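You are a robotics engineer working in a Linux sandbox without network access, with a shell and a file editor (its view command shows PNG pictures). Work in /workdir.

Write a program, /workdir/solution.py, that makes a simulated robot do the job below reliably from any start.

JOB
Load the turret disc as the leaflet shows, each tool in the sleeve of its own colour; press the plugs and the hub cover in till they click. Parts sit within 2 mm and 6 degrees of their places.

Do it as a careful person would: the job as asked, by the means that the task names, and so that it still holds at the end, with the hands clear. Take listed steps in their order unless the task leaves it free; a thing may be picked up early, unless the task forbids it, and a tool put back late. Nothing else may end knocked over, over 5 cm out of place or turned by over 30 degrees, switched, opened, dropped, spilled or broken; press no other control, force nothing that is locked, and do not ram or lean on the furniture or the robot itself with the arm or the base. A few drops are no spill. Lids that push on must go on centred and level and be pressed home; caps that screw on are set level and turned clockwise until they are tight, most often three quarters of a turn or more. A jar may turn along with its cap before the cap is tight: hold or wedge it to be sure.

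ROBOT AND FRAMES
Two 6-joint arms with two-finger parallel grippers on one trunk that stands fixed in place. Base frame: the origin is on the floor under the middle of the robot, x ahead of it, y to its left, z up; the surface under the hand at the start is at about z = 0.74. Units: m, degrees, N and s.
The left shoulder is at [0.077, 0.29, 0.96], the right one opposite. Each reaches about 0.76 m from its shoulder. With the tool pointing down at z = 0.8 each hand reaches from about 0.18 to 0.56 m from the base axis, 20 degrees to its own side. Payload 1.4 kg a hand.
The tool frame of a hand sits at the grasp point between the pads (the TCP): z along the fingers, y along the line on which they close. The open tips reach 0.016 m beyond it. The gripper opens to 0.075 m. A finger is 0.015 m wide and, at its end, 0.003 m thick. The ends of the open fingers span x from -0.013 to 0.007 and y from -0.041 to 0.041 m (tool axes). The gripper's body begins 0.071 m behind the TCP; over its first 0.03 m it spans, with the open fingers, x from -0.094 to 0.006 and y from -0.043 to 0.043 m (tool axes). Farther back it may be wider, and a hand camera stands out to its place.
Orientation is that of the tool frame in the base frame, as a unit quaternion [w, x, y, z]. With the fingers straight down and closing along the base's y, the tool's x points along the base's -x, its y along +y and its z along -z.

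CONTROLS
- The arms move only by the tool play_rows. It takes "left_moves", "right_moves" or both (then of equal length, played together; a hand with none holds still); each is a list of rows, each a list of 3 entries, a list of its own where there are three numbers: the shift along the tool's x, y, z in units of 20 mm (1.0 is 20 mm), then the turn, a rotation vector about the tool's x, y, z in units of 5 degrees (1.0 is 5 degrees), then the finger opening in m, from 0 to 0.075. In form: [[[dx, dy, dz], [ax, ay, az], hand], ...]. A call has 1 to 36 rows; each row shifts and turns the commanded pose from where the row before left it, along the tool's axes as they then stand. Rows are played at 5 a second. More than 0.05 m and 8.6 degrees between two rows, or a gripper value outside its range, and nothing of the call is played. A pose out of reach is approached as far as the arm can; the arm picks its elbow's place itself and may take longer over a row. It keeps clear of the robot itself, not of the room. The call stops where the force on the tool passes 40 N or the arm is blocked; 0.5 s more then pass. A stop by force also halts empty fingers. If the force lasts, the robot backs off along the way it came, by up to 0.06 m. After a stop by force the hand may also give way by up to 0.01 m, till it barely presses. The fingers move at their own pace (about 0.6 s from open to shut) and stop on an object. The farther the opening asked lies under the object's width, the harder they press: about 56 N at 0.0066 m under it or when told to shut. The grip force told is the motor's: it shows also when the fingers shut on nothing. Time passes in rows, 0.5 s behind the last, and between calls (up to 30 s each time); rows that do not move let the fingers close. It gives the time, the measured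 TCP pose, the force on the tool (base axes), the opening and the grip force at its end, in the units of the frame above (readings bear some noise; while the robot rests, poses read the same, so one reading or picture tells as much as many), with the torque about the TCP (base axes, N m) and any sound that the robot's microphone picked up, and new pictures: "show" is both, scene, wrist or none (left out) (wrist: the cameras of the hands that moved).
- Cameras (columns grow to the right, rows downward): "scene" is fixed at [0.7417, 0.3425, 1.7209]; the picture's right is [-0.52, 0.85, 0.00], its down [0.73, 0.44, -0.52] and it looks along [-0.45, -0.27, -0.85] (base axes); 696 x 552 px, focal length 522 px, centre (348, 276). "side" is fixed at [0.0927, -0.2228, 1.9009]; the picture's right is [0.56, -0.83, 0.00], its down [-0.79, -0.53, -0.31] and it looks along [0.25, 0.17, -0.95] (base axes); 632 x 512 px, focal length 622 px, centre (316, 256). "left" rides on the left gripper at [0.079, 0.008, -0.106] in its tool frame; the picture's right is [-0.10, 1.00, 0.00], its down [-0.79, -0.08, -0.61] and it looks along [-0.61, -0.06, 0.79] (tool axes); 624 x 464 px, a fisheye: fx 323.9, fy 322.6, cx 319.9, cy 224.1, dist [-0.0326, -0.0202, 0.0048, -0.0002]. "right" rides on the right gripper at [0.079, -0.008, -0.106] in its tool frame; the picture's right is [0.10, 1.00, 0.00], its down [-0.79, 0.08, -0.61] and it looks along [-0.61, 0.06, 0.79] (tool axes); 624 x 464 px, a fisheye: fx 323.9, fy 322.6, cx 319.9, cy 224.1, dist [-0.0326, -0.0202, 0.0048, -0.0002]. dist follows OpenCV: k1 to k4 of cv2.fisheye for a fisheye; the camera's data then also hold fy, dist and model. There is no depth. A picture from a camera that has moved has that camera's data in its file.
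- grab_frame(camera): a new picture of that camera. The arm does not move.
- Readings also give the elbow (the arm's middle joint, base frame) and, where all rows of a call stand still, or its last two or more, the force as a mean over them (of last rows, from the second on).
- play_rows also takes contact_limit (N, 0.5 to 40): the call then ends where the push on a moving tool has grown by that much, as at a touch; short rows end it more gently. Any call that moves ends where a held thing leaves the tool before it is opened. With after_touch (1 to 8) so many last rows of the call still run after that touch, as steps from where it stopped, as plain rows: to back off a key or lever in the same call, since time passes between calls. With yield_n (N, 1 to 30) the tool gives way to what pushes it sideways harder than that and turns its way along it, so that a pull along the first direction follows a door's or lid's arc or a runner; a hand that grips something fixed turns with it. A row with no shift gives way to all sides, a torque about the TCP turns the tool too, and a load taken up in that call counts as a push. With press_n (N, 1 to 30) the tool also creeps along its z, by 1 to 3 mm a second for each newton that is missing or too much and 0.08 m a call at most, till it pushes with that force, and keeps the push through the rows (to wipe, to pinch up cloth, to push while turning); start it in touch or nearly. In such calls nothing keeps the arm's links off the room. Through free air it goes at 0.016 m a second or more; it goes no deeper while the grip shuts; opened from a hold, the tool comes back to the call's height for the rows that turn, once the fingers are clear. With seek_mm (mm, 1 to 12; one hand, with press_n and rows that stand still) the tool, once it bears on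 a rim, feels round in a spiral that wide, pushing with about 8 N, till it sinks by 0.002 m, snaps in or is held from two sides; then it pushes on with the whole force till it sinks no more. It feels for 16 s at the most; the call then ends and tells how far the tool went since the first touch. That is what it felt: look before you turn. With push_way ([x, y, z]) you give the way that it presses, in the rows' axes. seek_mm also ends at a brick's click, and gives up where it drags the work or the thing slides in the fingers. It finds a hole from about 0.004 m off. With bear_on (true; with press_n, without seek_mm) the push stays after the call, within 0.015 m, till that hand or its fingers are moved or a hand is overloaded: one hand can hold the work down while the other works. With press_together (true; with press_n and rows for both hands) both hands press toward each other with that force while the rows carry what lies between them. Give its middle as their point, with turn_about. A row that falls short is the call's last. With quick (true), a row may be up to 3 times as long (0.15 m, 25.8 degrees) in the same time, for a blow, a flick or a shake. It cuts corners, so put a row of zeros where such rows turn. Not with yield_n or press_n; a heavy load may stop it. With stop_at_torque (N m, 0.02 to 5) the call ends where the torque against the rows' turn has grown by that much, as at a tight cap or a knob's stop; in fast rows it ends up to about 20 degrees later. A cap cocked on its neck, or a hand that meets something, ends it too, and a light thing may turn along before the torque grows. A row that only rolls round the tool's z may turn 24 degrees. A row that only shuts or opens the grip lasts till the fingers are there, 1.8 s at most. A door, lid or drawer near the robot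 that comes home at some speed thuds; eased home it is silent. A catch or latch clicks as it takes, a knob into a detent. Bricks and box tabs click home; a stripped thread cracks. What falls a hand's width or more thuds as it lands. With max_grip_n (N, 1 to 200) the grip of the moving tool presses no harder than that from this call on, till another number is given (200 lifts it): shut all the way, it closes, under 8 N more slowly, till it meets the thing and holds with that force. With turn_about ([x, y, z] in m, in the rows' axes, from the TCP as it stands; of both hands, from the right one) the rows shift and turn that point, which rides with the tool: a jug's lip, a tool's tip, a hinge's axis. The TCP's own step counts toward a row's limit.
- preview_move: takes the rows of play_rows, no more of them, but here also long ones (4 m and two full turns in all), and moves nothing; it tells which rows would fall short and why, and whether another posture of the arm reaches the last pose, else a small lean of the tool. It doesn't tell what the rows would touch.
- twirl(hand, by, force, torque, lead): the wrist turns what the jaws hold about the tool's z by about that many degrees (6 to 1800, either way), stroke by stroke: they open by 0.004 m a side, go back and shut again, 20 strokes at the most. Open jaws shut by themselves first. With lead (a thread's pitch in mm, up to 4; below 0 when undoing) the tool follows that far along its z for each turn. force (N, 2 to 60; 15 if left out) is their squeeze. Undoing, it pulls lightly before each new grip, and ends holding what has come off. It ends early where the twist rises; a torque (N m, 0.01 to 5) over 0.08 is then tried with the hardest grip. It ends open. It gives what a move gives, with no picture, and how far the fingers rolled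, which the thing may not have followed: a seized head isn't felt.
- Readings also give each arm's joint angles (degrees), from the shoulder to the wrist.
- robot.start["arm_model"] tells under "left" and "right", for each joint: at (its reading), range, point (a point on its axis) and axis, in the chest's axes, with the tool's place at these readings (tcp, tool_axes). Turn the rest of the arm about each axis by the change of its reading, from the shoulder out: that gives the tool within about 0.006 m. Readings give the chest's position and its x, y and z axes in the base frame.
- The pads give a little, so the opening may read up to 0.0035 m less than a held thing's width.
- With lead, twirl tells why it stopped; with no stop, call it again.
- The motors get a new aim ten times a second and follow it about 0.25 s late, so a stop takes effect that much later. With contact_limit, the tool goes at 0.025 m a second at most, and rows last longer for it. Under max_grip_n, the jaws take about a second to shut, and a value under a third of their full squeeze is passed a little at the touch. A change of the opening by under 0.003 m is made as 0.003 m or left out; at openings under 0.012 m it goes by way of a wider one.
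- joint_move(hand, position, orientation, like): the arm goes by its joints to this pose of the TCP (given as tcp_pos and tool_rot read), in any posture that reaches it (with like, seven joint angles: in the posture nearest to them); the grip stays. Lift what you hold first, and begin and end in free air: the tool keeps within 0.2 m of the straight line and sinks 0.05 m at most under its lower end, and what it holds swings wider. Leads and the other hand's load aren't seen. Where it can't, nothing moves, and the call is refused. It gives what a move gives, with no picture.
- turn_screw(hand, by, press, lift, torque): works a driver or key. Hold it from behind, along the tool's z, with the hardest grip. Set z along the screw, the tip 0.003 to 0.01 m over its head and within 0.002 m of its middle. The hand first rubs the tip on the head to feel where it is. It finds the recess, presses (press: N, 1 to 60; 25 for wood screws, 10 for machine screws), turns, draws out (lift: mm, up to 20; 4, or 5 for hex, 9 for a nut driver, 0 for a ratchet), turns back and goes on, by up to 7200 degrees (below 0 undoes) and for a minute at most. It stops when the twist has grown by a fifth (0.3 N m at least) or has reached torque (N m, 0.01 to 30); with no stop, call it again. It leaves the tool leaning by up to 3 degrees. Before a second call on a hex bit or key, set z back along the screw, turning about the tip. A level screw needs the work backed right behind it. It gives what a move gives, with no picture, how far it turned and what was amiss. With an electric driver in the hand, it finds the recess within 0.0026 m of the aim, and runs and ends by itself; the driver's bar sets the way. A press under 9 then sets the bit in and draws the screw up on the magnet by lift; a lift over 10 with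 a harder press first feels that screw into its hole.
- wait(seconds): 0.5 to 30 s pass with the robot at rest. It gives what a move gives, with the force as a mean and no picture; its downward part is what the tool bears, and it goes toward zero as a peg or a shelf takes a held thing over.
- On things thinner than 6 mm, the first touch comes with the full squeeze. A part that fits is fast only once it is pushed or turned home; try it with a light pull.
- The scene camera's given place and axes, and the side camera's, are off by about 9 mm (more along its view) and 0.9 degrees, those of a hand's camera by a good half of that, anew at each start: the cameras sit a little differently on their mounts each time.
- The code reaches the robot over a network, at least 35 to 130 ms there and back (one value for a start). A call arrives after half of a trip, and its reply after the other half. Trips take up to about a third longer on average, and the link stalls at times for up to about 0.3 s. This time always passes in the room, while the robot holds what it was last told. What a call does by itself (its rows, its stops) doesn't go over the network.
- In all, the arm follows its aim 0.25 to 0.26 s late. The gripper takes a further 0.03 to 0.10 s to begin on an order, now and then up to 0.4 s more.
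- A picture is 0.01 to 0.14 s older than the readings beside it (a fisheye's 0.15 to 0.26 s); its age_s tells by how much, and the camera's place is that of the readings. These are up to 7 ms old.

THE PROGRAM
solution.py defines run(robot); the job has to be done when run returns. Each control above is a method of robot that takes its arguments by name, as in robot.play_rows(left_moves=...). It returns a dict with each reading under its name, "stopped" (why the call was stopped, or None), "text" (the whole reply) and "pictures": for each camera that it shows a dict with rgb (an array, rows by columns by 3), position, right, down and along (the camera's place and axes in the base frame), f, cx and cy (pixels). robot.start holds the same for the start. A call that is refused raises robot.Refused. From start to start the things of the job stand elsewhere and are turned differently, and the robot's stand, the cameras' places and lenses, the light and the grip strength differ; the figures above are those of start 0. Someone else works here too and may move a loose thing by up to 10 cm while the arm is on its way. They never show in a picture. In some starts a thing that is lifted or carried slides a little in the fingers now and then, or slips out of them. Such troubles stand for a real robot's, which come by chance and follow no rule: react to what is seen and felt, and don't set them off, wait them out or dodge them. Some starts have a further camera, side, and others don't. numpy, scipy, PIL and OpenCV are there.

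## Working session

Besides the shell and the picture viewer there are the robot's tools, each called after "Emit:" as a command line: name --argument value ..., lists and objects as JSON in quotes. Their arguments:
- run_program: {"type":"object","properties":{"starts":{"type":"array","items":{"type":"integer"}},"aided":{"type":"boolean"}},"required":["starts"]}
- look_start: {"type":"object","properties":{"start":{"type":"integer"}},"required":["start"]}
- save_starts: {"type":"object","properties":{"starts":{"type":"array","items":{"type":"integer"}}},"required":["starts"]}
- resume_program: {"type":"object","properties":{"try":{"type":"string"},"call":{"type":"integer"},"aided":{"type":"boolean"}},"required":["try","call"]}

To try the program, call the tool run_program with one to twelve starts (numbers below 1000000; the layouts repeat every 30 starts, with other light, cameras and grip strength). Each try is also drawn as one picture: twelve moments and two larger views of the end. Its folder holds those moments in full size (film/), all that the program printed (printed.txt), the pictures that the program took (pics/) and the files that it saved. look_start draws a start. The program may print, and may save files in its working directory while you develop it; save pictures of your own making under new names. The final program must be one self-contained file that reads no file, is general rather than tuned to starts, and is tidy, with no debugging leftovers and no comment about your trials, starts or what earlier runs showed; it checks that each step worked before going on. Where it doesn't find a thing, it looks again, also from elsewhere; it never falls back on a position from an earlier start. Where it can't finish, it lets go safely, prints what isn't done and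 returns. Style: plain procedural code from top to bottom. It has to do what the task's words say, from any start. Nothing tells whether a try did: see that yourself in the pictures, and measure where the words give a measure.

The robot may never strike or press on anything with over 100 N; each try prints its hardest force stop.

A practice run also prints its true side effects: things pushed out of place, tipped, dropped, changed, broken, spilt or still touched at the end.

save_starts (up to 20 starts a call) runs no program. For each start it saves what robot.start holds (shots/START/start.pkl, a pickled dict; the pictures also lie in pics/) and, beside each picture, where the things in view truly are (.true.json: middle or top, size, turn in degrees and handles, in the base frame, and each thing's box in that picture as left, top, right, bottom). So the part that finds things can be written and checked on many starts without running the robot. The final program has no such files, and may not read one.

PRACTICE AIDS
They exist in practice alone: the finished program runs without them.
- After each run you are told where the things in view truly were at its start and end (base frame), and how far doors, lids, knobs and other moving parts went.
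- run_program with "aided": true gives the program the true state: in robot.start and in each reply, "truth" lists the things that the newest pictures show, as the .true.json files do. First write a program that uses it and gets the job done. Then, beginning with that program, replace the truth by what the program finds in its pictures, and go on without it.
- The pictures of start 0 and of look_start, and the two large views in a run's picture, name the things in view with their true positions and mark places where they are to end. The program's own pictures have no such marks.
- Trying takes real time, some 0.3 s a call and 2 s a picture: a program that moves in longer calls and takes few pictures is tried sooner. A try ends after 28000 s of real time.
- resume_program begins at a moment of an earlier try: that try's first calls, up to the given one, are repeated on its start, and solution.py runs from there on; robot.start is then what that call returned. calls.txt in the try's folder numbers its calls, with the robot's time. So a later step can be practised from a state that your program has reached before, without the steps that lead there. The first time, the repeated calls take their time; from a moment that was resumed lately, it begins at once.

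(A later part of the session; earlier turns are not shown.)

View /workdir/v/m.png

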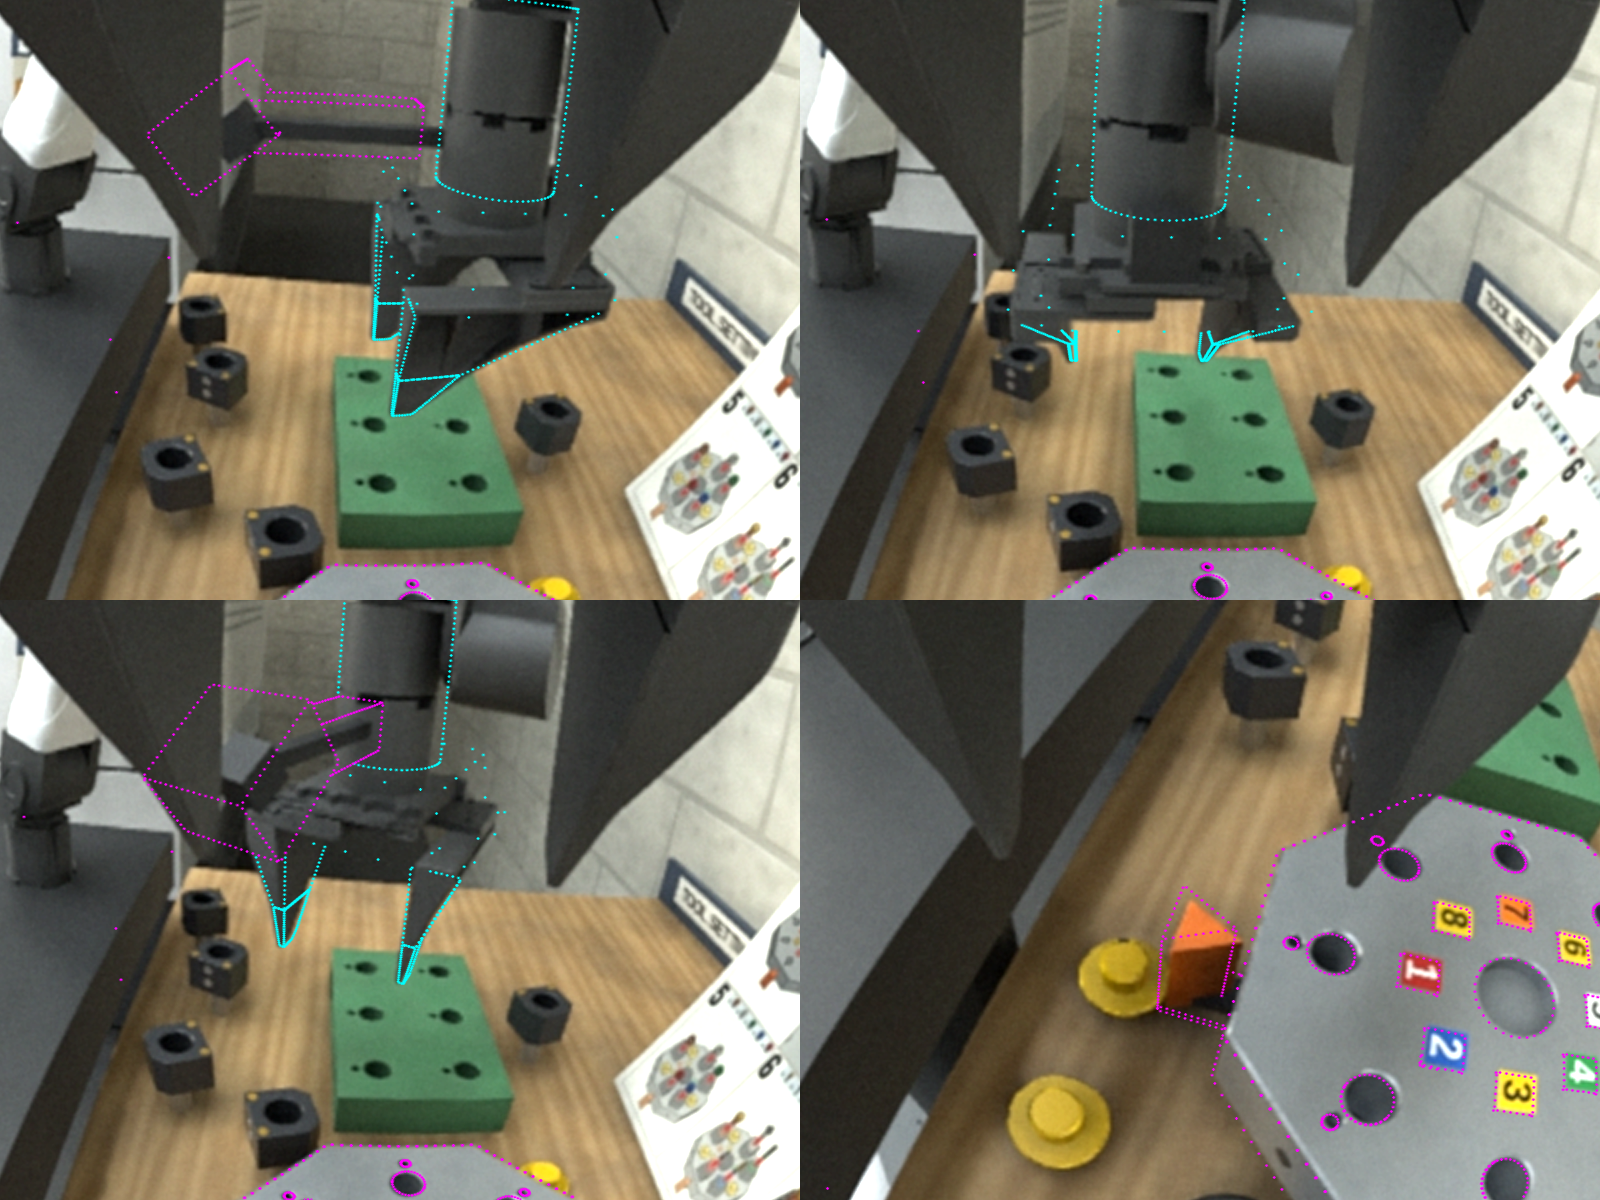

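```bash
cd /workdir; wc -l src/*.py lib.py rb.py; cat src/a_math.py src/b_arm.py
```

```text
  119 src/a_math.py
  147 src/b_arm.py
  152 src/c_shapes.py
  191 src/d_vision.py
   85 src/e_calib.py
   90 src/f_find.py
   58 src/g_survey.py
  146 src/h_plan.py
   75 lib.py
   53 rb.py
 1116 total
import numpy as np
import cv2
from scipy.ndimage import gaussian_filter1d
from scipy.optimize import least_squares
from scipy.spatial import ConvexHull
from scipy.spatial.transform import Rotation

DEG = np.pi / 180
HANDS = ("left", "right")
UP = np.array([0.0, 0.0, 1.0])
DOWN = np.diag([-1.0, 1.0, -1.0, 1.0])


# ---------------------------------------------------------------- poses (4 x 4 matrices, or stacks of them)

def unit(v):
    return v / (np.linalg.norm(v, axis=-1, keepdims=True) + 1e-12)


def pose(place=(0, 0, 0), turn=np.eye(3)):
    place, turn = np.asarray(place, float), np.asarray(turn, float)
    out = np.zeros(np.broadcast_shapes(place.shape[:-1], turn.shape[:-2]) + (4, 4))
    out[..., :3, :3], out[..., :3, 3], out[..., 3, 3] = turn, place, 1
    return out


def spin(axis, angle):
    """A turn about the x, y or z axis (0, 1, 2)."""
    i, j = (axis + 1) % 3, (axis + 2) % 3
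    out = np.zeros(np.shape(angle) + (4, 4)) + np.eye(4)
    out[..., i, i] = out[..., j, j] = np.cos(angle)
    out[..., j, i], out[..., i, j] = np.sin(angle), -np.sin(angle)
    return out


def inverse(t):
    back = np.swapaxes(t[..., :3, :3], -1, -2)
    return pose(-(back @ t[..., :3, 3:])[..., 0], back)


def carry(t, points):
    return np.asarray(points) @ np.swapaxes(t[..., :3, :3], -1, -2) + (t[..., None, :3, 3] if t.ndim > 2 else t[:3, 3])


def from_six(v):
    return pose(v[..., :3], Rotation.from_rotvec(v[..., 3:]).as_matrix())


def to_six(t):
    return np.concatenate([t[..., :3, 3], Rotation.from_matrix(t[..., :3, :3]).as_rotvec()], -1)


def raised(t, height):
    return pose(np.multiply.outer(height, UP)) @ t


def wrapped(angle):
    return (angle + np.pi) % (2 * np.pi) - np.pi


def heading(t):
    return np.arctan2(t[..., 1, 0], t[..., 0, 0])


def slant(t):
    return np.arccos(np.clip(t[..., 2, 2], -1, 1))


def ring(count, first=0.0):
    angle = first + np.arange(count) * 2 * np.pi / count
    return np.stack([np.cos(angle), np.sin(angle), 0 * angle], 1)


# ---------------------------------------------------------------- arm kinematics

def make_arm(start, hand):
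    """Link lengths and joint ranges, with the joints counted from upper arm upright and tool down."""
    model, used = start["arm_model"][hand], [0, 1, 3, 4, 5, 6]
    zero = np.array([0, 0, 90, 90, 90, 0]) * DEG
    chest = pose(start["chest position"])
    frame, points, signs = chest, [], []
    for k, j in enumerate(used):
        axis, point = unit(np.array(model["axis"][j])), np.array(model["point"][j])
        points.append(carry(frame, point))
        signs.append(np.sign((frame[:3, :3] @ axis).sum()))
        frame = frame @ pose(point, Rotation.from_rotvec(axis * (zero[k] - model["at"][j] * DEG)).as_matrix()) @ pose(-point)
    wrist = np.array([points[5][0], points[5][1], points[4][2]])
    links = np.diff([[*points[0][:2], points[1][2]], points[1], points[2], points[3], wrist, carry(frame, model["tcp"])], axis=0)
    limits = np.sort((np.array(model["range"])[used] * DEG - zero[:, None]) * np.array(signs)[:, None], 1)
    return dict(hand=hand, base=np.array([*points[0][:2], points[1][2]]), links=links * [1, 0, 1], limits=limits)


def joint_frames(arm, q):
    frames = [pose(arm["base"]) @ spin(2, q[..., 0])]
    for k, axis in enumerate((1, 1, 1, 0)):
        frames.append(frames[-1] @ pose(arm["links"][k]) @ spin(axis, q[..., k + 1]))
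    return frames + [frames[-1] @ spin(2, q[..., 5]) @ pose(arm["links"][4]) @ DOWN]


def forward(arm, q):
    return joint_frames(arm, q)[-1]


def joints_for(arm, tool):
    """Joint angles for a tool pose; NaN where the arm is too short."""
    _, upper, fore, drop, grip = arm["links"]
    wrist = tool @ DOWN @ pose(-grip)
    x, y, z = np.moveaxis(wrist[..., :3, 3] - arm["base"], -1, 0)
    yaw = np.arctan2(y, x)
    m = spin(2, -yaw) @ wrist
    pitch = np.arctan2(m[..., 0, 2], m[..., 2, 2])
    out = np.hypot(x, y) - arm["links"][0, 0] - drop[2] * np.sin(pitch)
    up = z - drop[2] * np.cos(pitch)
    a, b, span = np.linalg.norm(upper), np.linalg.norm(fore), np.hypot(out, up)
    cosine = (a * a + span * span - b * b) / (2 * a * span)
    shoulder = np.arctan2(out, up) - np.arccos(np.where(np.abs(cosine) < 0.995, cosine, np.nan))
    forearm = np.arctan2(out - a * np.sin(shoulder), up - a * np.cos(shoulder)) - np.arctan2(fore[0], fore[2])
    return np.stack([yaw, shoulder, forearm - shoulder, wrapped(pitch - forearm), -np.arcsin(np.clip(m[..., 1, 2], -1, 1)),
                     np.arctan2(m[..., 1, 0], m[..., 1, 1])], -1)


# ---------------------------------------------------------------- where a hand truly is

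# Per arm: 6 joint offsets, 4 sags (rad per 100 N m), 6 for the camera's mount, 6 for the arm's foot.
TUNE_MEAN = np.r_[np.zeros(6), 0.04, -0.2, 0.8, 1.7, np.zeros(10), -0.65 * DEG, 0]
TUNE_SPREAD = np.r_[np.array([0.8, 0.8, 0.8, 2, 2, 3]) * DEG, 0.08, 0.15, 0.4, 0.8,
                    0.004, 0.004, 0.007, [0.4 * DEG] * 3, 0.001, 0.001, 0.002, 0.4 * DEG, 0.4 * DEG, 0.01 * DEG]
BACKLASH = 0.12 * DEG


def gravity_load(arm, q):
    frames = joint_frames(arm, q)
    at = [f[..., :3, 3] for f in frames]
    masses = (((at[2] + at[3]) / 2, 1.0, 2), (at[3], 0.5, 3), (at[4], 0.4, 4), ((frames[5] @ [-0.044, 0, -0.1, 1])[..., :3], 0.7, 5))
    return np.stack([sum((np.cross(centre - at[j], -9.81 * kg * UP) * frames[j][..., :3, axis]).sum(-1)
                         for centre, kg, link in masses if link >= j) for j, axis in ((1, 1), (2, 1), (3, 1), (4, 0))], -1)


def joint_error(arm, q, slack, tune):
    error = tune[:6] + 0 * q
    error[..., 1:5] += gravity_load(arm, q) * tune[6:10] / 100
    error[..., 0] -= BACKLASH * slack
    return error


def foot_error(arm, tune):
    return pose(arm["base"]) @ from_six(tune[16:]) @ pose(-arm["base"])


def modelled_tool(arm, q, slack, tune):
    return foot_error(arm, tune) @ forward(arm, q + joint_error(arm, q, slack, tune))


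def camera_mount(arm, tune):
    return arm["mount"] @ from_six(tune[10:16])


def tool_now(arm):
    return arm["nudge"] @ modelled_tool(arm, arm["joints"], arm["slack"], arm["tune"])


def readings_for(arm, tool):
    """The joint readings at which the tool truly has this pose."""
    q = joints_for(arm, inverse(arm["nudge"] @ foot_error(arm, arm["tune"])) @ tool)
    return q - joint_error(arm, q, arm["slack"], arm["tune"])


def joint_room(arm, q):
    room = np.minimum(q - arm["limits"][:, 0], arm["limits"][:, 1] - q).min(-1)
    return np.where(np.isnan(room), -1.0, room)


def tool_pose(place, facing, lean):
    """A tool pose whose fingers point down and, by lean, toward the compass direction facing."""
    return pose(place) @ spin(2, facing) @ spin(1, -np.asarray(lean)) @ DOWN


def told_camera(picture):
    axes = np.stack([picture["right"], picture["down"], picture["along"]], 1)
    return pose(picture["position"], Rotation.from_matrix(axes).as_matrix())


def told_tool(reply, hand):
    return pose(reply[hand + "_tcp_pos"], Rotation.from_quat(np.roll(reply[hand + "_tool_rot"], -1)).as_matrix())


def take_readings(arm, reply):
    hand = arm["hand"]
    told = told_tool(reply, hand)
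    if hand in reply["pictures"]:
        camera = told_camera(reply["pictures"][hand])
        arm["pictures"] += 1
        arm["mount"] = arm["mount"] @ from_six(to_six(inverse(told @ arm["mount"]) @ camera) / arm["pictures"])
        told = camera @ inverse(arm["mount"])
    q = joints_for(arm, told)
    arm["slack"] = np.clip(arm["slack"] + (q[0] - arm["joints"][0]) / BACKLASH, -1, 1)
    arm.update(told=told, joints=q, width=reply[hand + "_width"], force=np.array(reply[hand + "_force"]))


def start_arm(start, hand):
    arm, told = make_arm(start, hand), told_tool(start, hand)
    arm.update(side=1 if hand == "left" else -1, tune=TUNE_MEAN.copy(), nudge=np.eye(4), aim=told, joints=joints_for(arm, told),
               slack=0.0, opening=min(start[hand + "_width"], 0.075), held=None, pictures=0, fixes=[], finger_fixes=[],
               mount=inverse(told) @ told_camera(start["pictures"][hand]))
    take_readings(arm, start)
    return arm


# ---------------------------------------------------------------- moving

def play(job, arm, aims, picture=False, **options):
    """Commands these poses, one a row; the call's reply is returned."""
    aims = list(aims) + [aims[-1]] * 2 * picture
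    while aims:
        batch, aims = np.array(aims[:36]), aims[36:]
        steps = to_six(inverse(np.concatenate([arm["aim"][None], batch[:-1]])) @ batch)
        rows = [[(s[:3] / 0.02).tolist(), (s[3:] / (5 * DEG)).tolist(), float(arm["opening"])] for s in steps]
        reply = job["robot"].play_rows(**{arm["hand"] + "_moves": rows}, show="wrist" if picture and not aims else "none", **options)
        for each in job["arms"]:
            take_readings(each, reply)
        reply["short"] = bool(reply["stopped"]) or "out of reach" in reply["text"]
        reply["click"] = any(line.startswith("heard") and ("snap" in line or "click" in line) for line in reply["text"].split("\n"))
        job["clicked"] |= reply["click"]
        arm["aim"] = arm["told"] if reply["short"] else batch[-1]
        if reply["short"]:
            break
    return reply


def line_to(arm, aim, step):
    """Poses on the straight line from the commanded pose to another."""
    start = arm["aim"]
    shift, turn = aim[:3, 3] - start[:3, 3], to_six(inverse(start) @ aim)[3:]
    count = int(max(1, np.ceil(np.linalg.norm(shift) / step), np.ceil(np.linalg.norm(turn) / min(7 * DEG, 5 * step))))
    share = np.arange(1, count + 1)[:, None] / count
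    return pose(share * shift) @ start @ from_six(share * np.r_[0, 0, 0, turn])


def joint_path(arm, stops, pace=1.0):
    """Joint angles along straight lines through the stops, eased in and out and spaced to suit the rows."""
    fine = np.concatenate([stops[:1]] + [np.linspace(a, b, 40)[1:] for a, b in zip(stops[:-1], stops[1:])])
    tools = forward(arm, fine)
    steps = to_six(inverse(tools[:-1]) @ tools[1:])
    rows = np.maximum(np.linalg.norm(steps[:, :3], axis=1) / 0.04, np.linalg.norm(steps[:, 3:], axis=1) / (7.5 * DEG)) / pace
    rows = np.r_[0, np.cumsum(rows + 1e-9)]
    count = int(np.ceil(rows[-1])) + 2
    speed = np.minimum(np.minimum(np.arange(1, count + 1), np.arange(count, 0, -1)) / 2.5, 1)
    speed = speed if speed.sum() >= rows[-1] else np.insert(speed, count // 2, 1)
    return np.stack([np.interp(np.cumsum(speed) / speed.sum() * rows[-1], rows, joint) for joint in fine.T], 1)


def set_opening(job, arm, opening, picture=False):
    arm["opening"] = min(opening, 0.075)
    return play(job, arm, [arm["aim"]], picture)


def swing(job, arm, stops, picture=False, pace=1.0, **options):
    """Moves through these joint readings."""
    path = joint_path(arm, np.array([joints_for(arm, arm["aim"]), *stops]), pace)
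    return play(job, arm, forward(arm, path), picture, **options)


def round_foot(arm, azimuth, radius, height, turn, lean):
    """A tool pose given about the arm's foot, with the angles in degrees toward the arm's own side."""
    azimuth = arm["side"] * azimuth * DEG
    return tool_pose([*(arm["base"] + radius * ring(1, azimuth)[0])[:2], height], azimuth + arm["side"] * turn * DEG, lean * DEG)
```

```bash
cd /workdir; cat src/c_shapes.py src/d_vision.py
```

```text
# ---------------------------------------------------------------- shapes (sizes in mm, origin at the foot)

TABLE = 0.74
# Red, green and blue once the wood is balanced, then the spreads of saturation, hue and brightness.
PALETTE = dict(any=(95, 90, 82, 0, 0.35, 0.8), wood=(128, 104, 75, 0.12, 0.025, 0.4), grey=(118, 119, 120, 0, 0.025, 0.25),
               steel=(86, 81, 69, 1.0, 0.09, 0.45), dark=(50, 49, 48, 0, 0.04, 0.4), black=(20, 20, 21, 0, 0.06, 0.5),
               red=(140, 50, 44, 0.25, 0.07, 0.4), blue=(48, 84, 155, 0.22, 0.06, 0.4), green=(50, 122, 65, 0.2, 0.05, 0.4),
               white=(168, 167, 162, 0, 0.03, 0.28), orange=(165, 88, 35, 0.2, 0.06, 0.4), yellow=(155, 127, 28, 0.22, 0.04, 0.4),
               gold=(140, 110, 42, 0.3, 0.05, 0.45), rack=(70, 105, 77, 0.12, 0.035, 0.35), paper=(168, 165, 158, 0, 0.04, 0.35))
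COLOURS = tuple(PALETTE)
LABELS = ("red", "blue", "yellow", "green", "white", "yellow", "orange", "yellow")
STATIONS = pose([0, 0, 0.06]) @ spin(2, np.pi + np.arange(8) * np.pi / 4) @ pose([0.085, 0, 0])
SHANKS = dict(white=16, orange=20, green=14, red=10, blue=12)
SOCKETS = dict(holder=("holder rack", [(x, y, 6) for x in (-36.3, 36.3) for y in (-74.5, 0, 74.5)]),
               sleeve=("tool rack", [(-29, y, 12) for y in range(-110, 110, 54)]),
               tool=("tool rack", [(31, y, 4) for y in range(-110, 110, 54)]))


def solid(colour, corners, spacing=3.0):
    """A convex solid: its planes, and short pieces of its edges with the two faces that meet there."""
    hull = ConvexHull(np.array(corners) / 1000)
    facet, corner = np.nonzero(hull.neighbors > np.arange(len(hull.neighbors))[:, None])
    faces = hull.equations[np.stack([facet, hull.neighbors[facet, corner]], 1), :3]
    a, b = (hull.points[hull.simplices[facet, (corner + k) % 3]] for k in (1, 2))
    count = np.maximum(1, np.round(np.linalg.norm(b - a, axis=1) * 1000 / spacing)).astype(int)
    count *= (faces[:, 0] * faces[:, 1]).sum(1) < 0.99999
    edge = np.repeat(np.arange(len(count)), count)
    piece = (b - a)[edge] / count[edge, None]
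    middle = (hull.min_bound + hull.max_bound) / 2
    return dict(colour=COLOURS.index(colour), corners=hull.points, planes=np.unique(hull.equations.round(7), axis=0),
                middle=middle, radius=np.linalg.norm(hull.points - middle, axis=1).max(), pieces=piece, faces=faces[edge],
                points=a[edge] + piece * (np.arange(len(edge)) - (np.cumsum(count) - count)[edge] + 0.5)[:, None])


def turned(colour, *profile, at=(0, 0)):
    """A round solid from pairs of diameter and height."""
    sides = 32 if profile[0][0] > 18 else 16
    return solid(colour, np.concatenate([ring(sides) * across / 2 * (1 + 3.3 / sides ** 2) + [*at, z] for across, z in profile]))


def rod(colour, across, low, high, at=(0, 0)):
    return turned(colour, (across, low), (across, high), at=at)


def prism(colour, outline, low, high, spacing=3.0):
    return solid(colour, [(x, y, z) for x, y, *_ in outline for z in (low, high)], spacing)


def block(colour, x, y, z, spacing=3.0):
    return prism(colour, [(a, b) for a in x for b in y], *z, spacing)


def spot(colour, across, z, at=(0, 0)):
    return rod(colour, across, z - 0.5, z + 0.05, at)


def shape(*solids, unmarked=("any", "steel", "black")):
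    """Solids that belong together. The unmarked colours are left out when the shape is searched for."""
    whole = {key: np.concatenate([s[key] for s in solids]) for key in ("corners", "points", "pieces", "faces")}
    middle = (whole["corners"].min(0) + whole["corners"].max(0)) / 2
    return dict(whole, solids=solids, middle=middle, radius=np.linalg.norm(whole["corners"] - middle, axis=1).max(),
                unmarked=unmarked, area=sum(s["radius"] ** 2 * 2 for s in solids if COLOURS[s["colour"]] not in unmarked),
                middles=np.array([s["middle"] for s in solids]), radii=np.array([s["radius"] for s in solids]))


def make_shapes():
    """The shapes of the things on the table, by name."""
    shapes = {}
    places, outline = STATIONS[:, :2, 3] * 1000, ring(8, np.pi / 8) * 127.3
    shapes["disc"] = shape(
        prism("steel", outline, 18, 59.9, 6), prism("grey", outline, 59.5, 60, 6), rod("dark", 150, 0, 18), spot("any", 40.7, 60),
        *[block(colour, (x - 8.6, x + 9.3), (y - 8.4, y + 8.4), (59.5, 60.9)) for colour, (x, y) in zip(LABELS, places * 47 / 85)],
        *[spot("black", 20.2, 60, at) for at in places], *[spot("black", 6, 60, at) for at in places * 1.2],
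        unmarked=("any", "steel", "black", "grey", "dark"))
    shapes["table"] = shape(block("wood", (-232, 472), (-650, 650), (-30, 0), 500))
    shapes["platform"] = shape(block("dark", (-200, 165), (-430, 430), (70, 120), 500))
    shapes["pointer"] = shape(prism("orange", [(-125, 0), (-152, 15), (-152, -15)], 0, 60), block("dark", (-152, -70), (-15, 15), (0, 4)))
    shapes["tool rack"] = shape(block("rack", (-56, 56), (-131, 131), (0, 28), 8),
                                *[spot("any", across, 28, at[:2]) for kind, across in (("sleeve", 26), ("tool", 18)) for at in SOCKETS[kind][1]])
    shapes["holder rack"] = shape(block("rack", (-67.7, 67.7), (-107.7, 107.7), (0, 42), 8),
                                  *[spot("black", 21, 42, at[:2]) for at in SOCKETS["holder"][1]])
    shapes["leaflet"] = shape(solid("paper", [(x + back, y, z) for x, z in ((0, 3), (151, 263)) for y in (-210, 210) for back in (0, 3)], 10))
    shapes["cover"] = shape(rod("dark", 39.5, 0, 8), turned("dark", (54, 8), (54, 20), (50, 22)))
    shapes["plug"] = shape(rod("yellow", 20, 0, 12), rod("yellow", 41.8, 12, 15), turned("yellow", (22, 15), (22, 25.5), (19, 27)))
    shapes["holder"] = shape(
        rod("steel", 20, 0, 36), rod("steel", 5.5, 30, 36, (17, 0)), spot("black", 26, 70),
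        prism("dark", [(x, y * side) for x, y in ((21.9, 21.9), (-12.5, 21.9), (-21.9, 12.5)) for side in (1, -1)], 36, 70),
        spot("gold", 6.3, 70, (17, 16.7)), spot("gold", 6.3, 70, (17, -16.7)), unmarked=("steel", "black", "gold"))
    heads = dict(white=[rod("steel", 16, 58, 63), turned("dark", (25, 63), (27.8, 69.5), (1, 85))],
                 orange=[rod("steel", 20, 58, 62), turned("gold", (27.5, 62), (27.5, 74.5), (24.5, 76))],
                 green=[rod("steel", 14.2, 58, 99)],
                 red=[turned("steel", (10, 58), (10, 79), (1, 85.5))],
                 blue=[rod("steel", 12, 58, 61.5), turned("gold", (11.3, 61.5), (11.3, 104), (1, 107.5))])
    for colour, shank in SHANKS.items():
        shapes[colour + " sleeve"] = shape(rod("steel", 24.6, 0, 26), rod(colour, 31.8, 26, 36), spot("any", shank + 0.5, 36))
        shapes[colour + " tool"] = shape(rod("steel", shank, 0, 44), rod(colour, shank + 0.2, 44, 58), *heads[colour])
    return shapes


def make_finger(side):
    """A finger in the tool's axes, with its pad at y = 0."""
    tip = [(6.3, 0, 15.8), (6.3, 3.1, 15.8), (-3.8, 0, 15.1), (-3.8, 3.1, 15.1), (-9.6, 0, 10.4)]
    waist = [(6.3, 0, -10.2), (6.3, 7.6, -10.2), (-26.2, 0.35, -10.2), (-26.2, 4, -10.2)]
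    root = [(6.3, 0, -58.2), (6.3, 27.4, -58.2), (-88.7, 8.4, -58.2), (-88.7, 25, -58.2)]
    return shape(solid("dark", np.array(tip + waist) * [1, side, 1], 1.5), solid("dark", np.array(waist + root) * [1, side, 1]),
                 block("dark", (-90, 6.3), (0, 28 * side), (-72, -58), 50))


SHAPES = make_shapes()
FINGERS = {side: make_finger(side) for side in (1, -1)}
PALM = shape(block("dark", (-94, 7), (-48, 48), (-101, -58), 20), rod("dark", 62, -195, -101, (-44, 0)))


def make_thing(name, place):
    return dict(name=name, kind=name.split()[-1], shape=SHAPES[name], pose=place, done=False)


def room_round(disc):
    """What stands fixed: the table that bears the disc, the robot's platform and the disc's pointer."""
    return [make_thing("table", disc), make_thing("platform", pose([0, 0, TABLE])), make_thing("pointer", disc)]


def gripper(tool, width):
    return [dict(name="finger", shape=FINGERS[side], pose=tool @ pose([0, side * width / 2, 0])) for side in (1, -1)] + [
        dict(name="palm", shape=PALM, pose=tool)]


def toward(rays, offsets, radii):
    """For each ray and ball, whether the ray meets it."""
    return rays @ offsets.T > np.where((offsets ** 2).sum(-1) > radii ** 2, np.sqrt(np.abs((offsets ** 2).sum(-1) - radii ** 2)), -9)


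def trace(eye, rays, things):
    """For rays from one point: how far they go, the colour they meet and the index of the thing."""
    nearness, colour, owner = np.full(len(rays), 0.1), np.zeros(len(rays), int), np.full(len(rays), -1)
    middles = np.array([carry(thing["pose"], thing["shape"]["middle"]) for thing in things])
    meets = toward(rays, middles - eye, np.array([thing["shape"]["radius"] for thing in things]))
    for k in np.nonzero(meets.any(0))[0]:
        form, place, chosen = things[k]["shape"], things[k]["pose"], np.nonzero(meets[:, k])[0]
        start, ways = (eye - place[:3, 3]) @ place[:3, :3], rays[chosen] @ place[:3, :3]
        near = toward(ways, form["middles"] - start, form["radii"])
        for j in np.nonzero(near.any(0))[0]:
            planes, index = form["solids"][j]["planes"], chosen[near[:, j]]
            outside = planes[:, :3] @ start + planes[:, 3]
            if outside.max() > 0:
                crossing = -(planes[:, :3] / (outside[:, None] + 1e-12)) @ ways[near[:, j]].T
                enter = crossing[outside > 0].min(0)
                hit = enter > np.maximum(crossing[outside <= 0].max(0), nearness[index])
                nearness[index[hit]], colour[index[hit]], owner[index[hit]] = enter[hit], form["solids"][j]["colour"], k
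    return 1 / nearness, colour, owner


# ---------------------------------------------------------------- pictures

def make_lens(picture):
    """A fisheye's figures, with the ray of each pixel."""
    lens = dict(focal=np.array([picture["f"], picture["fy"]]), centre=np.array([picture["cx"], picture["cy"]]),
                bend=np.r_[picture["dist"][::-1], 1], gain=np.ones(3))
    height, width = picture["rgb"].shape[:2]
    flat = (np.stack(np.meshgrid(np.arange(width), np.arange(height)), -1) - lens["centre"]) / lens["focal"]
    angles = np.linspace(0, 1.45, 300)
    angle = np.interp(np.linalg.norm(flat, axis=2), angles * np.polyval(lens["bend"], angles ** 2), angles)[..., None]
    lens["rays"] = np.concatenate([unit(flat) * np.sin(angle), np.cos(angle)], -1).astype(np.float32)
    lit = cv2.morphologyEx((picture["rgb"].max(2) > 5).astype(np.uint8), cv2.MORPH_CLOSE, np.ones((9, 9)))
    lens["valid"] = cv2.erode(lit, np.ones((9, 9)), borderValue=0)
    return lens


def pixels(view, points):
    lens, local = view["lens"], (points - view["camera"][:3, 3]) @ view["camera"][:3, :3]
    angle = np.minimum(np.arctan2(np.hypot(local[..., 0], local[..., 1]), local[..., 2]), 1.45)[..., None]
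    return unit(local[..., :2]) * angle * np.polyval(lens["bend"], angle ** 2) * lens["focal"] + lens["centre"]


def sample(image, at):
    """A picture's values at pixel places given as rows by columns by 2."""
    return cv2.remap(image, at.astype(np.float32), None, cv2.INTER_LINEAR)


def is_valid(view, at):
    valid = view["lens"]["valid"]
    return valid[np.clip(at[..., 1], 0, valid.shape[0] - 1).astype(int), np.clip(at[..., 0], 0, valid.shape[1] - 1).astype(int)] > 0


def tint(rgb):
    """Two figures for the hue and one for the brightness."""
    logs = np.log(rgb + np.float32(8))
    return np.stack([logs[..., 0] - logs[..., 1], logs[..., 2] - logs[..., 1], (logs[..., 0] + logs[..., 1] + logs[..., 2]) / 3])


TINTS = np.concatenate([tint(np.array(list(PALETTE.values()))[:, :3]), np.array(list(PALETTE.values()))[:, 3:].T]).astype(np.float32)
TRUST = np.array([dict(any=0.4, black=0.4, steel=0.6).get(colour, 1.0) for colour in COLOURS])
TELLING = np.array([dict(any=0, black=0.3, steel=0.3).get(colour, 1.0) for colour in COLOURS])


def likeness(tints, colour):
    """The probability density of tints for a colour (an index, or an array of them)."""
    a, b, bright, saturation, hue, brightness = TINTS[:, colour]
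    da, db, noise = tints[0] - a, tints[1] - b, hue ** 2 + 4 * np.exp(-2 * tints[2])
    long = noise + saturation ** 2 * (a * a + b * b)
    miss = (da * da + db * db - (saturation * (da * a + db * b)) ** 2 / long) / noise + ((tints[2] - bright) / brightness) ** 2
    return (1 + miss / 8) ** -5.5 / (np.sqrt(noise * long) * brightness)


def find_edges(view, things, scene, reach):
    """For pieces of the things' visible outlines: the place, the way across in pixels per m, a weight, and the edges seen near by."""
    eye = view["camera"][:3, 3]
    points = np.concatenate([carry(t["pose"], t["shape"]["points"]) for t in things])
    pieces, faces = (np.concatenate([t["shape"][key] @ t["pose"][:3, :3].T for t in things]) for key in ("pieces", "faces"))
    front = np.einsum("nkc,nc->nk", faces, eye - points) > 0
    keep = (front[:, 0] != front[:, 1]) | (front[:, 0] & ((faces[:, 0] * faces[:, 1]).sum(1) < 0.9))
    keep &= is_valid(view, pixels(view, points))
    points, pieces = points[keep], pieces[keep]
    at, across = pixels(view, points), unit(np.cross(points - eye, pieces))
    along = pixels(view, points + pieces) - at
    normal = unit(along[:, ::-1] * [1, -1])
    scale = ((pixels(view, points + 1e-4 * across) - at) * normal).sum(1)[:, None] / 1e-4 + 1e-6
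    rays = points + np.multiply.outer([0, -1.2, 1.2], across / scale) - eye
    far, colour, owner = (x.reshape(3, -1) for x in trace(eye, unit(rays).reshape(-1, 3), things + scene))
    clear, own = far > np.linalg.norm(rays[0], axis=1) - 0.0007, (owner >= 0) & (owner < len(things))
    keep = clear[0] & (clear | own)[1:].all(0) & (colour[1] != colour[2])
    if not keep.any():
        return None
    at, along, normal, colour = at[keep], along[keep], normal[keep], colour[:, keep, None]
    steps = np.arange(-reach - 3, reach + 3.1, 0.5)
    line = at[:, None] + steps[:, None] * normal[:, None]
    profile = sum(sample(view["rgb"], line + k * unit(along)[:, None]).astype(np.float32) for k in (-1, 0, 1)) * view["lens"]["gain"] / 3
    slope = np.linalg.norm(gaussian_filter1d(profile, 1.5, axis=1, order=1), axis=2)
    tints = tint(gaussian_filter1d(profile, 1.0, axis=1))
    before, after = (likeness(tints, colour[k]) + 0.3 * likeness(tints, 0) for k in (1, 2))
    odds = np.clip(np.log(before / after), -2.5, 2.5)
    change = (odds[:, :-10] + odds[:, 2:-8] - odds[:, 8:-2] - odds[:, 10:]) / 2
    low, peak, high = slope[:, 4:-6], slope[:, 5:-5], slope[:, 6:-4]
    strength = (peak / (1.5 + np.exp(tints[2][:, 5:-5]) / 50)) ** 2
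    scores = ((peak >= low) & (peak > high)) * strength / (1 + strength) / (1 + np.exp(1 - change))
    offsets = steps[5:-5] + 0.25 * np.clip((high - low) / np.maximum(2 * peak - low - high, 1e-6), -1, 1)
    best = np.argsort(-scores, axis=1)[:, :4]
    weights = np.minimum(np.linalg.norm(along, axis=1) / 3, 1.5) * TRUST[colour[1:, :, 0]].min(0)
    return points[keep], (across * scale)[keep], weights, np.take_along_axis(offsets, best, 1), np.take_along_axis(scores, best, 1)


def fit(things, views, others, spread, reach=6, frame=None, blur=0.7):
    """Moves the things as one body till their outlines lie on the pictures' edges.

    spread: how far they may shift and turn in the frame's axes. Returns the share of the outline that was matched,
    the amount matched, and the pictures' information about those six figures."""
    frame, prior, moved = things[0]["pose"] if frame is None else frame, np.diag(1 / np.square(spread)), np.zeros(6)
    for width in (reach, max(3, 2 * blur), 2 + blur)[:3 if reach > 8 else 2]:
        found = [find_edges(view, things, [t for t in others + view["hand"] if not any(t is u for u in things)], width) for view in views]
        if not any(found):
            return dict(share=0.0, amount=0.0, information=np.zeros((6, 6)))
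        points, across, weights, offsets, scores = (np.concatenate(x) for x in zip(*filter(None, found)))
        across = across @ frame[:3, :3]
        rows, step = np.concatenate([across, np.cross(carry(inverse(frame), points), across)], 1), np.zeros(6)
        for soft in np.geomspace(width / 1.4, blur, 10):
            near = scores * np.exp(-0.5 * ((offsets - (rows @ step)[:, None]) / soft) ** 2)
            matched = weights * near.sum(1) / (near.sum(1) + 0.15)
            weighted = rows.T * matched / max(soft, 1) ** 2
            step = np.linalg.solve(weighted @ rows + prior, weighted @ ((near * offsets).sum(1) / (near.sum(1) + 1e-9)) - prior @ moved)
        for thing in things:
            thing["pose"] = frame @ from_six(step) @ inverse(frame) @ thing["pose"]
        frame, moved = frame @ from_six(step), moved + step
    return dict(share=matched.sum() / weights.sum(), amount=matched.sum(), information=weighted @ rows)


def support(tints, colour, behind):
    """How much rather the tints are of this colour than of what would show without the thing, from -1 to 1."""
    other = likeness(tints, 0)
    odds = np.clip(np.log((likeness(tints, colour) + 0.03 * other) / (likeness(tints, behind) + 0.5 * other)) / 2, -1, 1)
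    return np.where((behind == 0) | (behind == COLOURS.index("paper")), np.minimum(odds, 0.2), odds)


def agreement(thing, views, others):
    """How well each of the thing's colours shows where it should be seen (-1 to 1), and the area seen in multiples of its own."""
    totals, areas = np.zeros((2, len(COLOURS)))
    for view in views:
        eye, rim = view["camera"][:3, 3], pixels(view, carry(thing["pose"], thing["shape"]["corners"]))
        low, high = np.maximum(rim.min(0), 0).astype(int), np.maximum(rim.max(0) + 1, 0).astype(int)
        stride = int(1 + np.sqrt(np.prod(high - low)) / 50)
        box = slice(low[1], high[1], stride), slice(low[0], high[0], stride)
        valid = view["lens"]["valid"][box] > 0
        rays = view["lens"]["rays"][box][valid] @ view["camera"][:3, :3].T
        far, colour, owner = trace(eye, rays, [thing])
        behind_far, behind, _ = trace(eye, rays[owner == 0], [t for t in others + view["hand"] if t is not thing])
        in_front = behind_far > far[owner == 0]
        seen = np.nonzero(owner == 0)[0][in_front]
        weights = (np.minimum(far[seen], 0.3) * stride / view["lens"]["focal"][0]) ** 2
        votes = support(tint(view["rgb"][box][valid][seen] * view["lens"]["gain"]), colour[seen], behind[in_front])
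        totals += np.bincount(colour[seen], weights * votes, len(COLOURS))
        areas += np.bincount(colour[seen], weights, len(COLOURS))
    weights = areas ** 0.35 * TELLING
    return weights @ (totals / (areas + 1e-5)) / (weights.sum() + 0.1 * thing["shape"]["area"] ** 0.35), areas.sum() / thing["shape"]["area"]


def make_chart(views, others, low, high, cell=0.004):
    """A grid over a part of the table, on which the pictures' evidence is gathered when it is asked for."""
    grid = np.stack(np.meshgrid(*[np.arange(a, b, cell) for a, b in zip(low, high)], [0.0], indexing="ij"), -1)[:, :, 0]
    chart = dict(grid=grid, cell=cell, layers={}, views=[])
    for view in views:
        rays = view["lens"]["rays"][::2, ::2]
        far, behind, _ = trace(view["camera"][:3, 3], rays.reshape(-1, 3) @ view["camera"][:3, :3].T, others + view["hand"])
        far = cv2.erode(far.reshape(rays.shape[:2]).astype(np.float32) * view["lens"]["valid"][::2, ::2], np.ones((3, 3)))
        chart["views"].append((view, far, behind.reshape(far.shape).astype(np.uint8)))
    return chart


def layer(chart, colour, height):
    """The mean evidence for a colour at a height over each cell."""
    if (colour, height) not in chart["layers"]:
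        points, total, count = (chart["grid"] + height * UP).astype(np.float32), 0, 0.5
        for view, far, behind in chart["views"]:
            at, distance = pixels(view, points), np.linalg.norm(points - view["camera"][:3, 3], axis=2)
            weights = (sample(far, at / 2) > distance - 0.003) * np.minimum(1, 0.3 / distance) ** 2
            tints = tint(cv2.blur(view["rgb"], (3, 3))[::2, ::2] * view["lens"]["gain"].astype(np.float32))
            total, count = total + weights * sample(support(tints, colour, behind), at / 2), count + weights
        chart["layers"][colour, height] = (total / count).astype(np.float32)
    return chart["layers"][colour, height]


def sweep(chart, form, stance, turns, count=30):
    """The likeliest poses for a shape in this stance, from marks just inside and outside its coloured solids."""
    marks = []
    for part in form["solids"]:
        if COLOURS[part["colour"]] not in form["unmarked"]:
            spokes = part["corners"][::max(1, len(part["corners"]) // 16)] - part["middle"]
            half = np.abs(spokes).max(0)
            inset = np.minimum(0.5, 0.005 / half)
            for factor, weight in ((1 - inset, 1.0), (1 + 1.5 * np.minimum(1, 0.005 / half) * [1, 1, 0], -0.4)):
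                marks += [(part["colour"], point, weight) for point in carry(stance, part["middle"] + spokes * factor)]
    scores, size = [], chart["grid"].shape[1::-1]
    for turn in turns:
        total = 0
        for colour, point, weight in marks:
            x, y, z = carry(spin(2, turn), point)
            values = layer(chart, colour, round(z / 0.006) * 0.006)
            moved = cv2.warpAffine(values, np.array([[1, 0, -y / chart["cell"]], [0, 1, -x / chart["cell"]]]), size, borderValue=-0.3)
            total = total + weight * (moved if weight > 0 else np.maximum(moved, 0))
        scores.append(total * 2 / len(marks))
    best, which = np.max(scores, 0), np.argmax(scores, 0)
    peaks = np.argwhere((best == cv2.dilate(best, np.ones((7, 7)))) & (best > 0))
    return [pose(chart["grid"][i, j]) @ spin(2, turns[which[i, j]]) @ stance for i, j in sorted(peaks, key=lambda p: -best[tuple(p)])[:count]]
```

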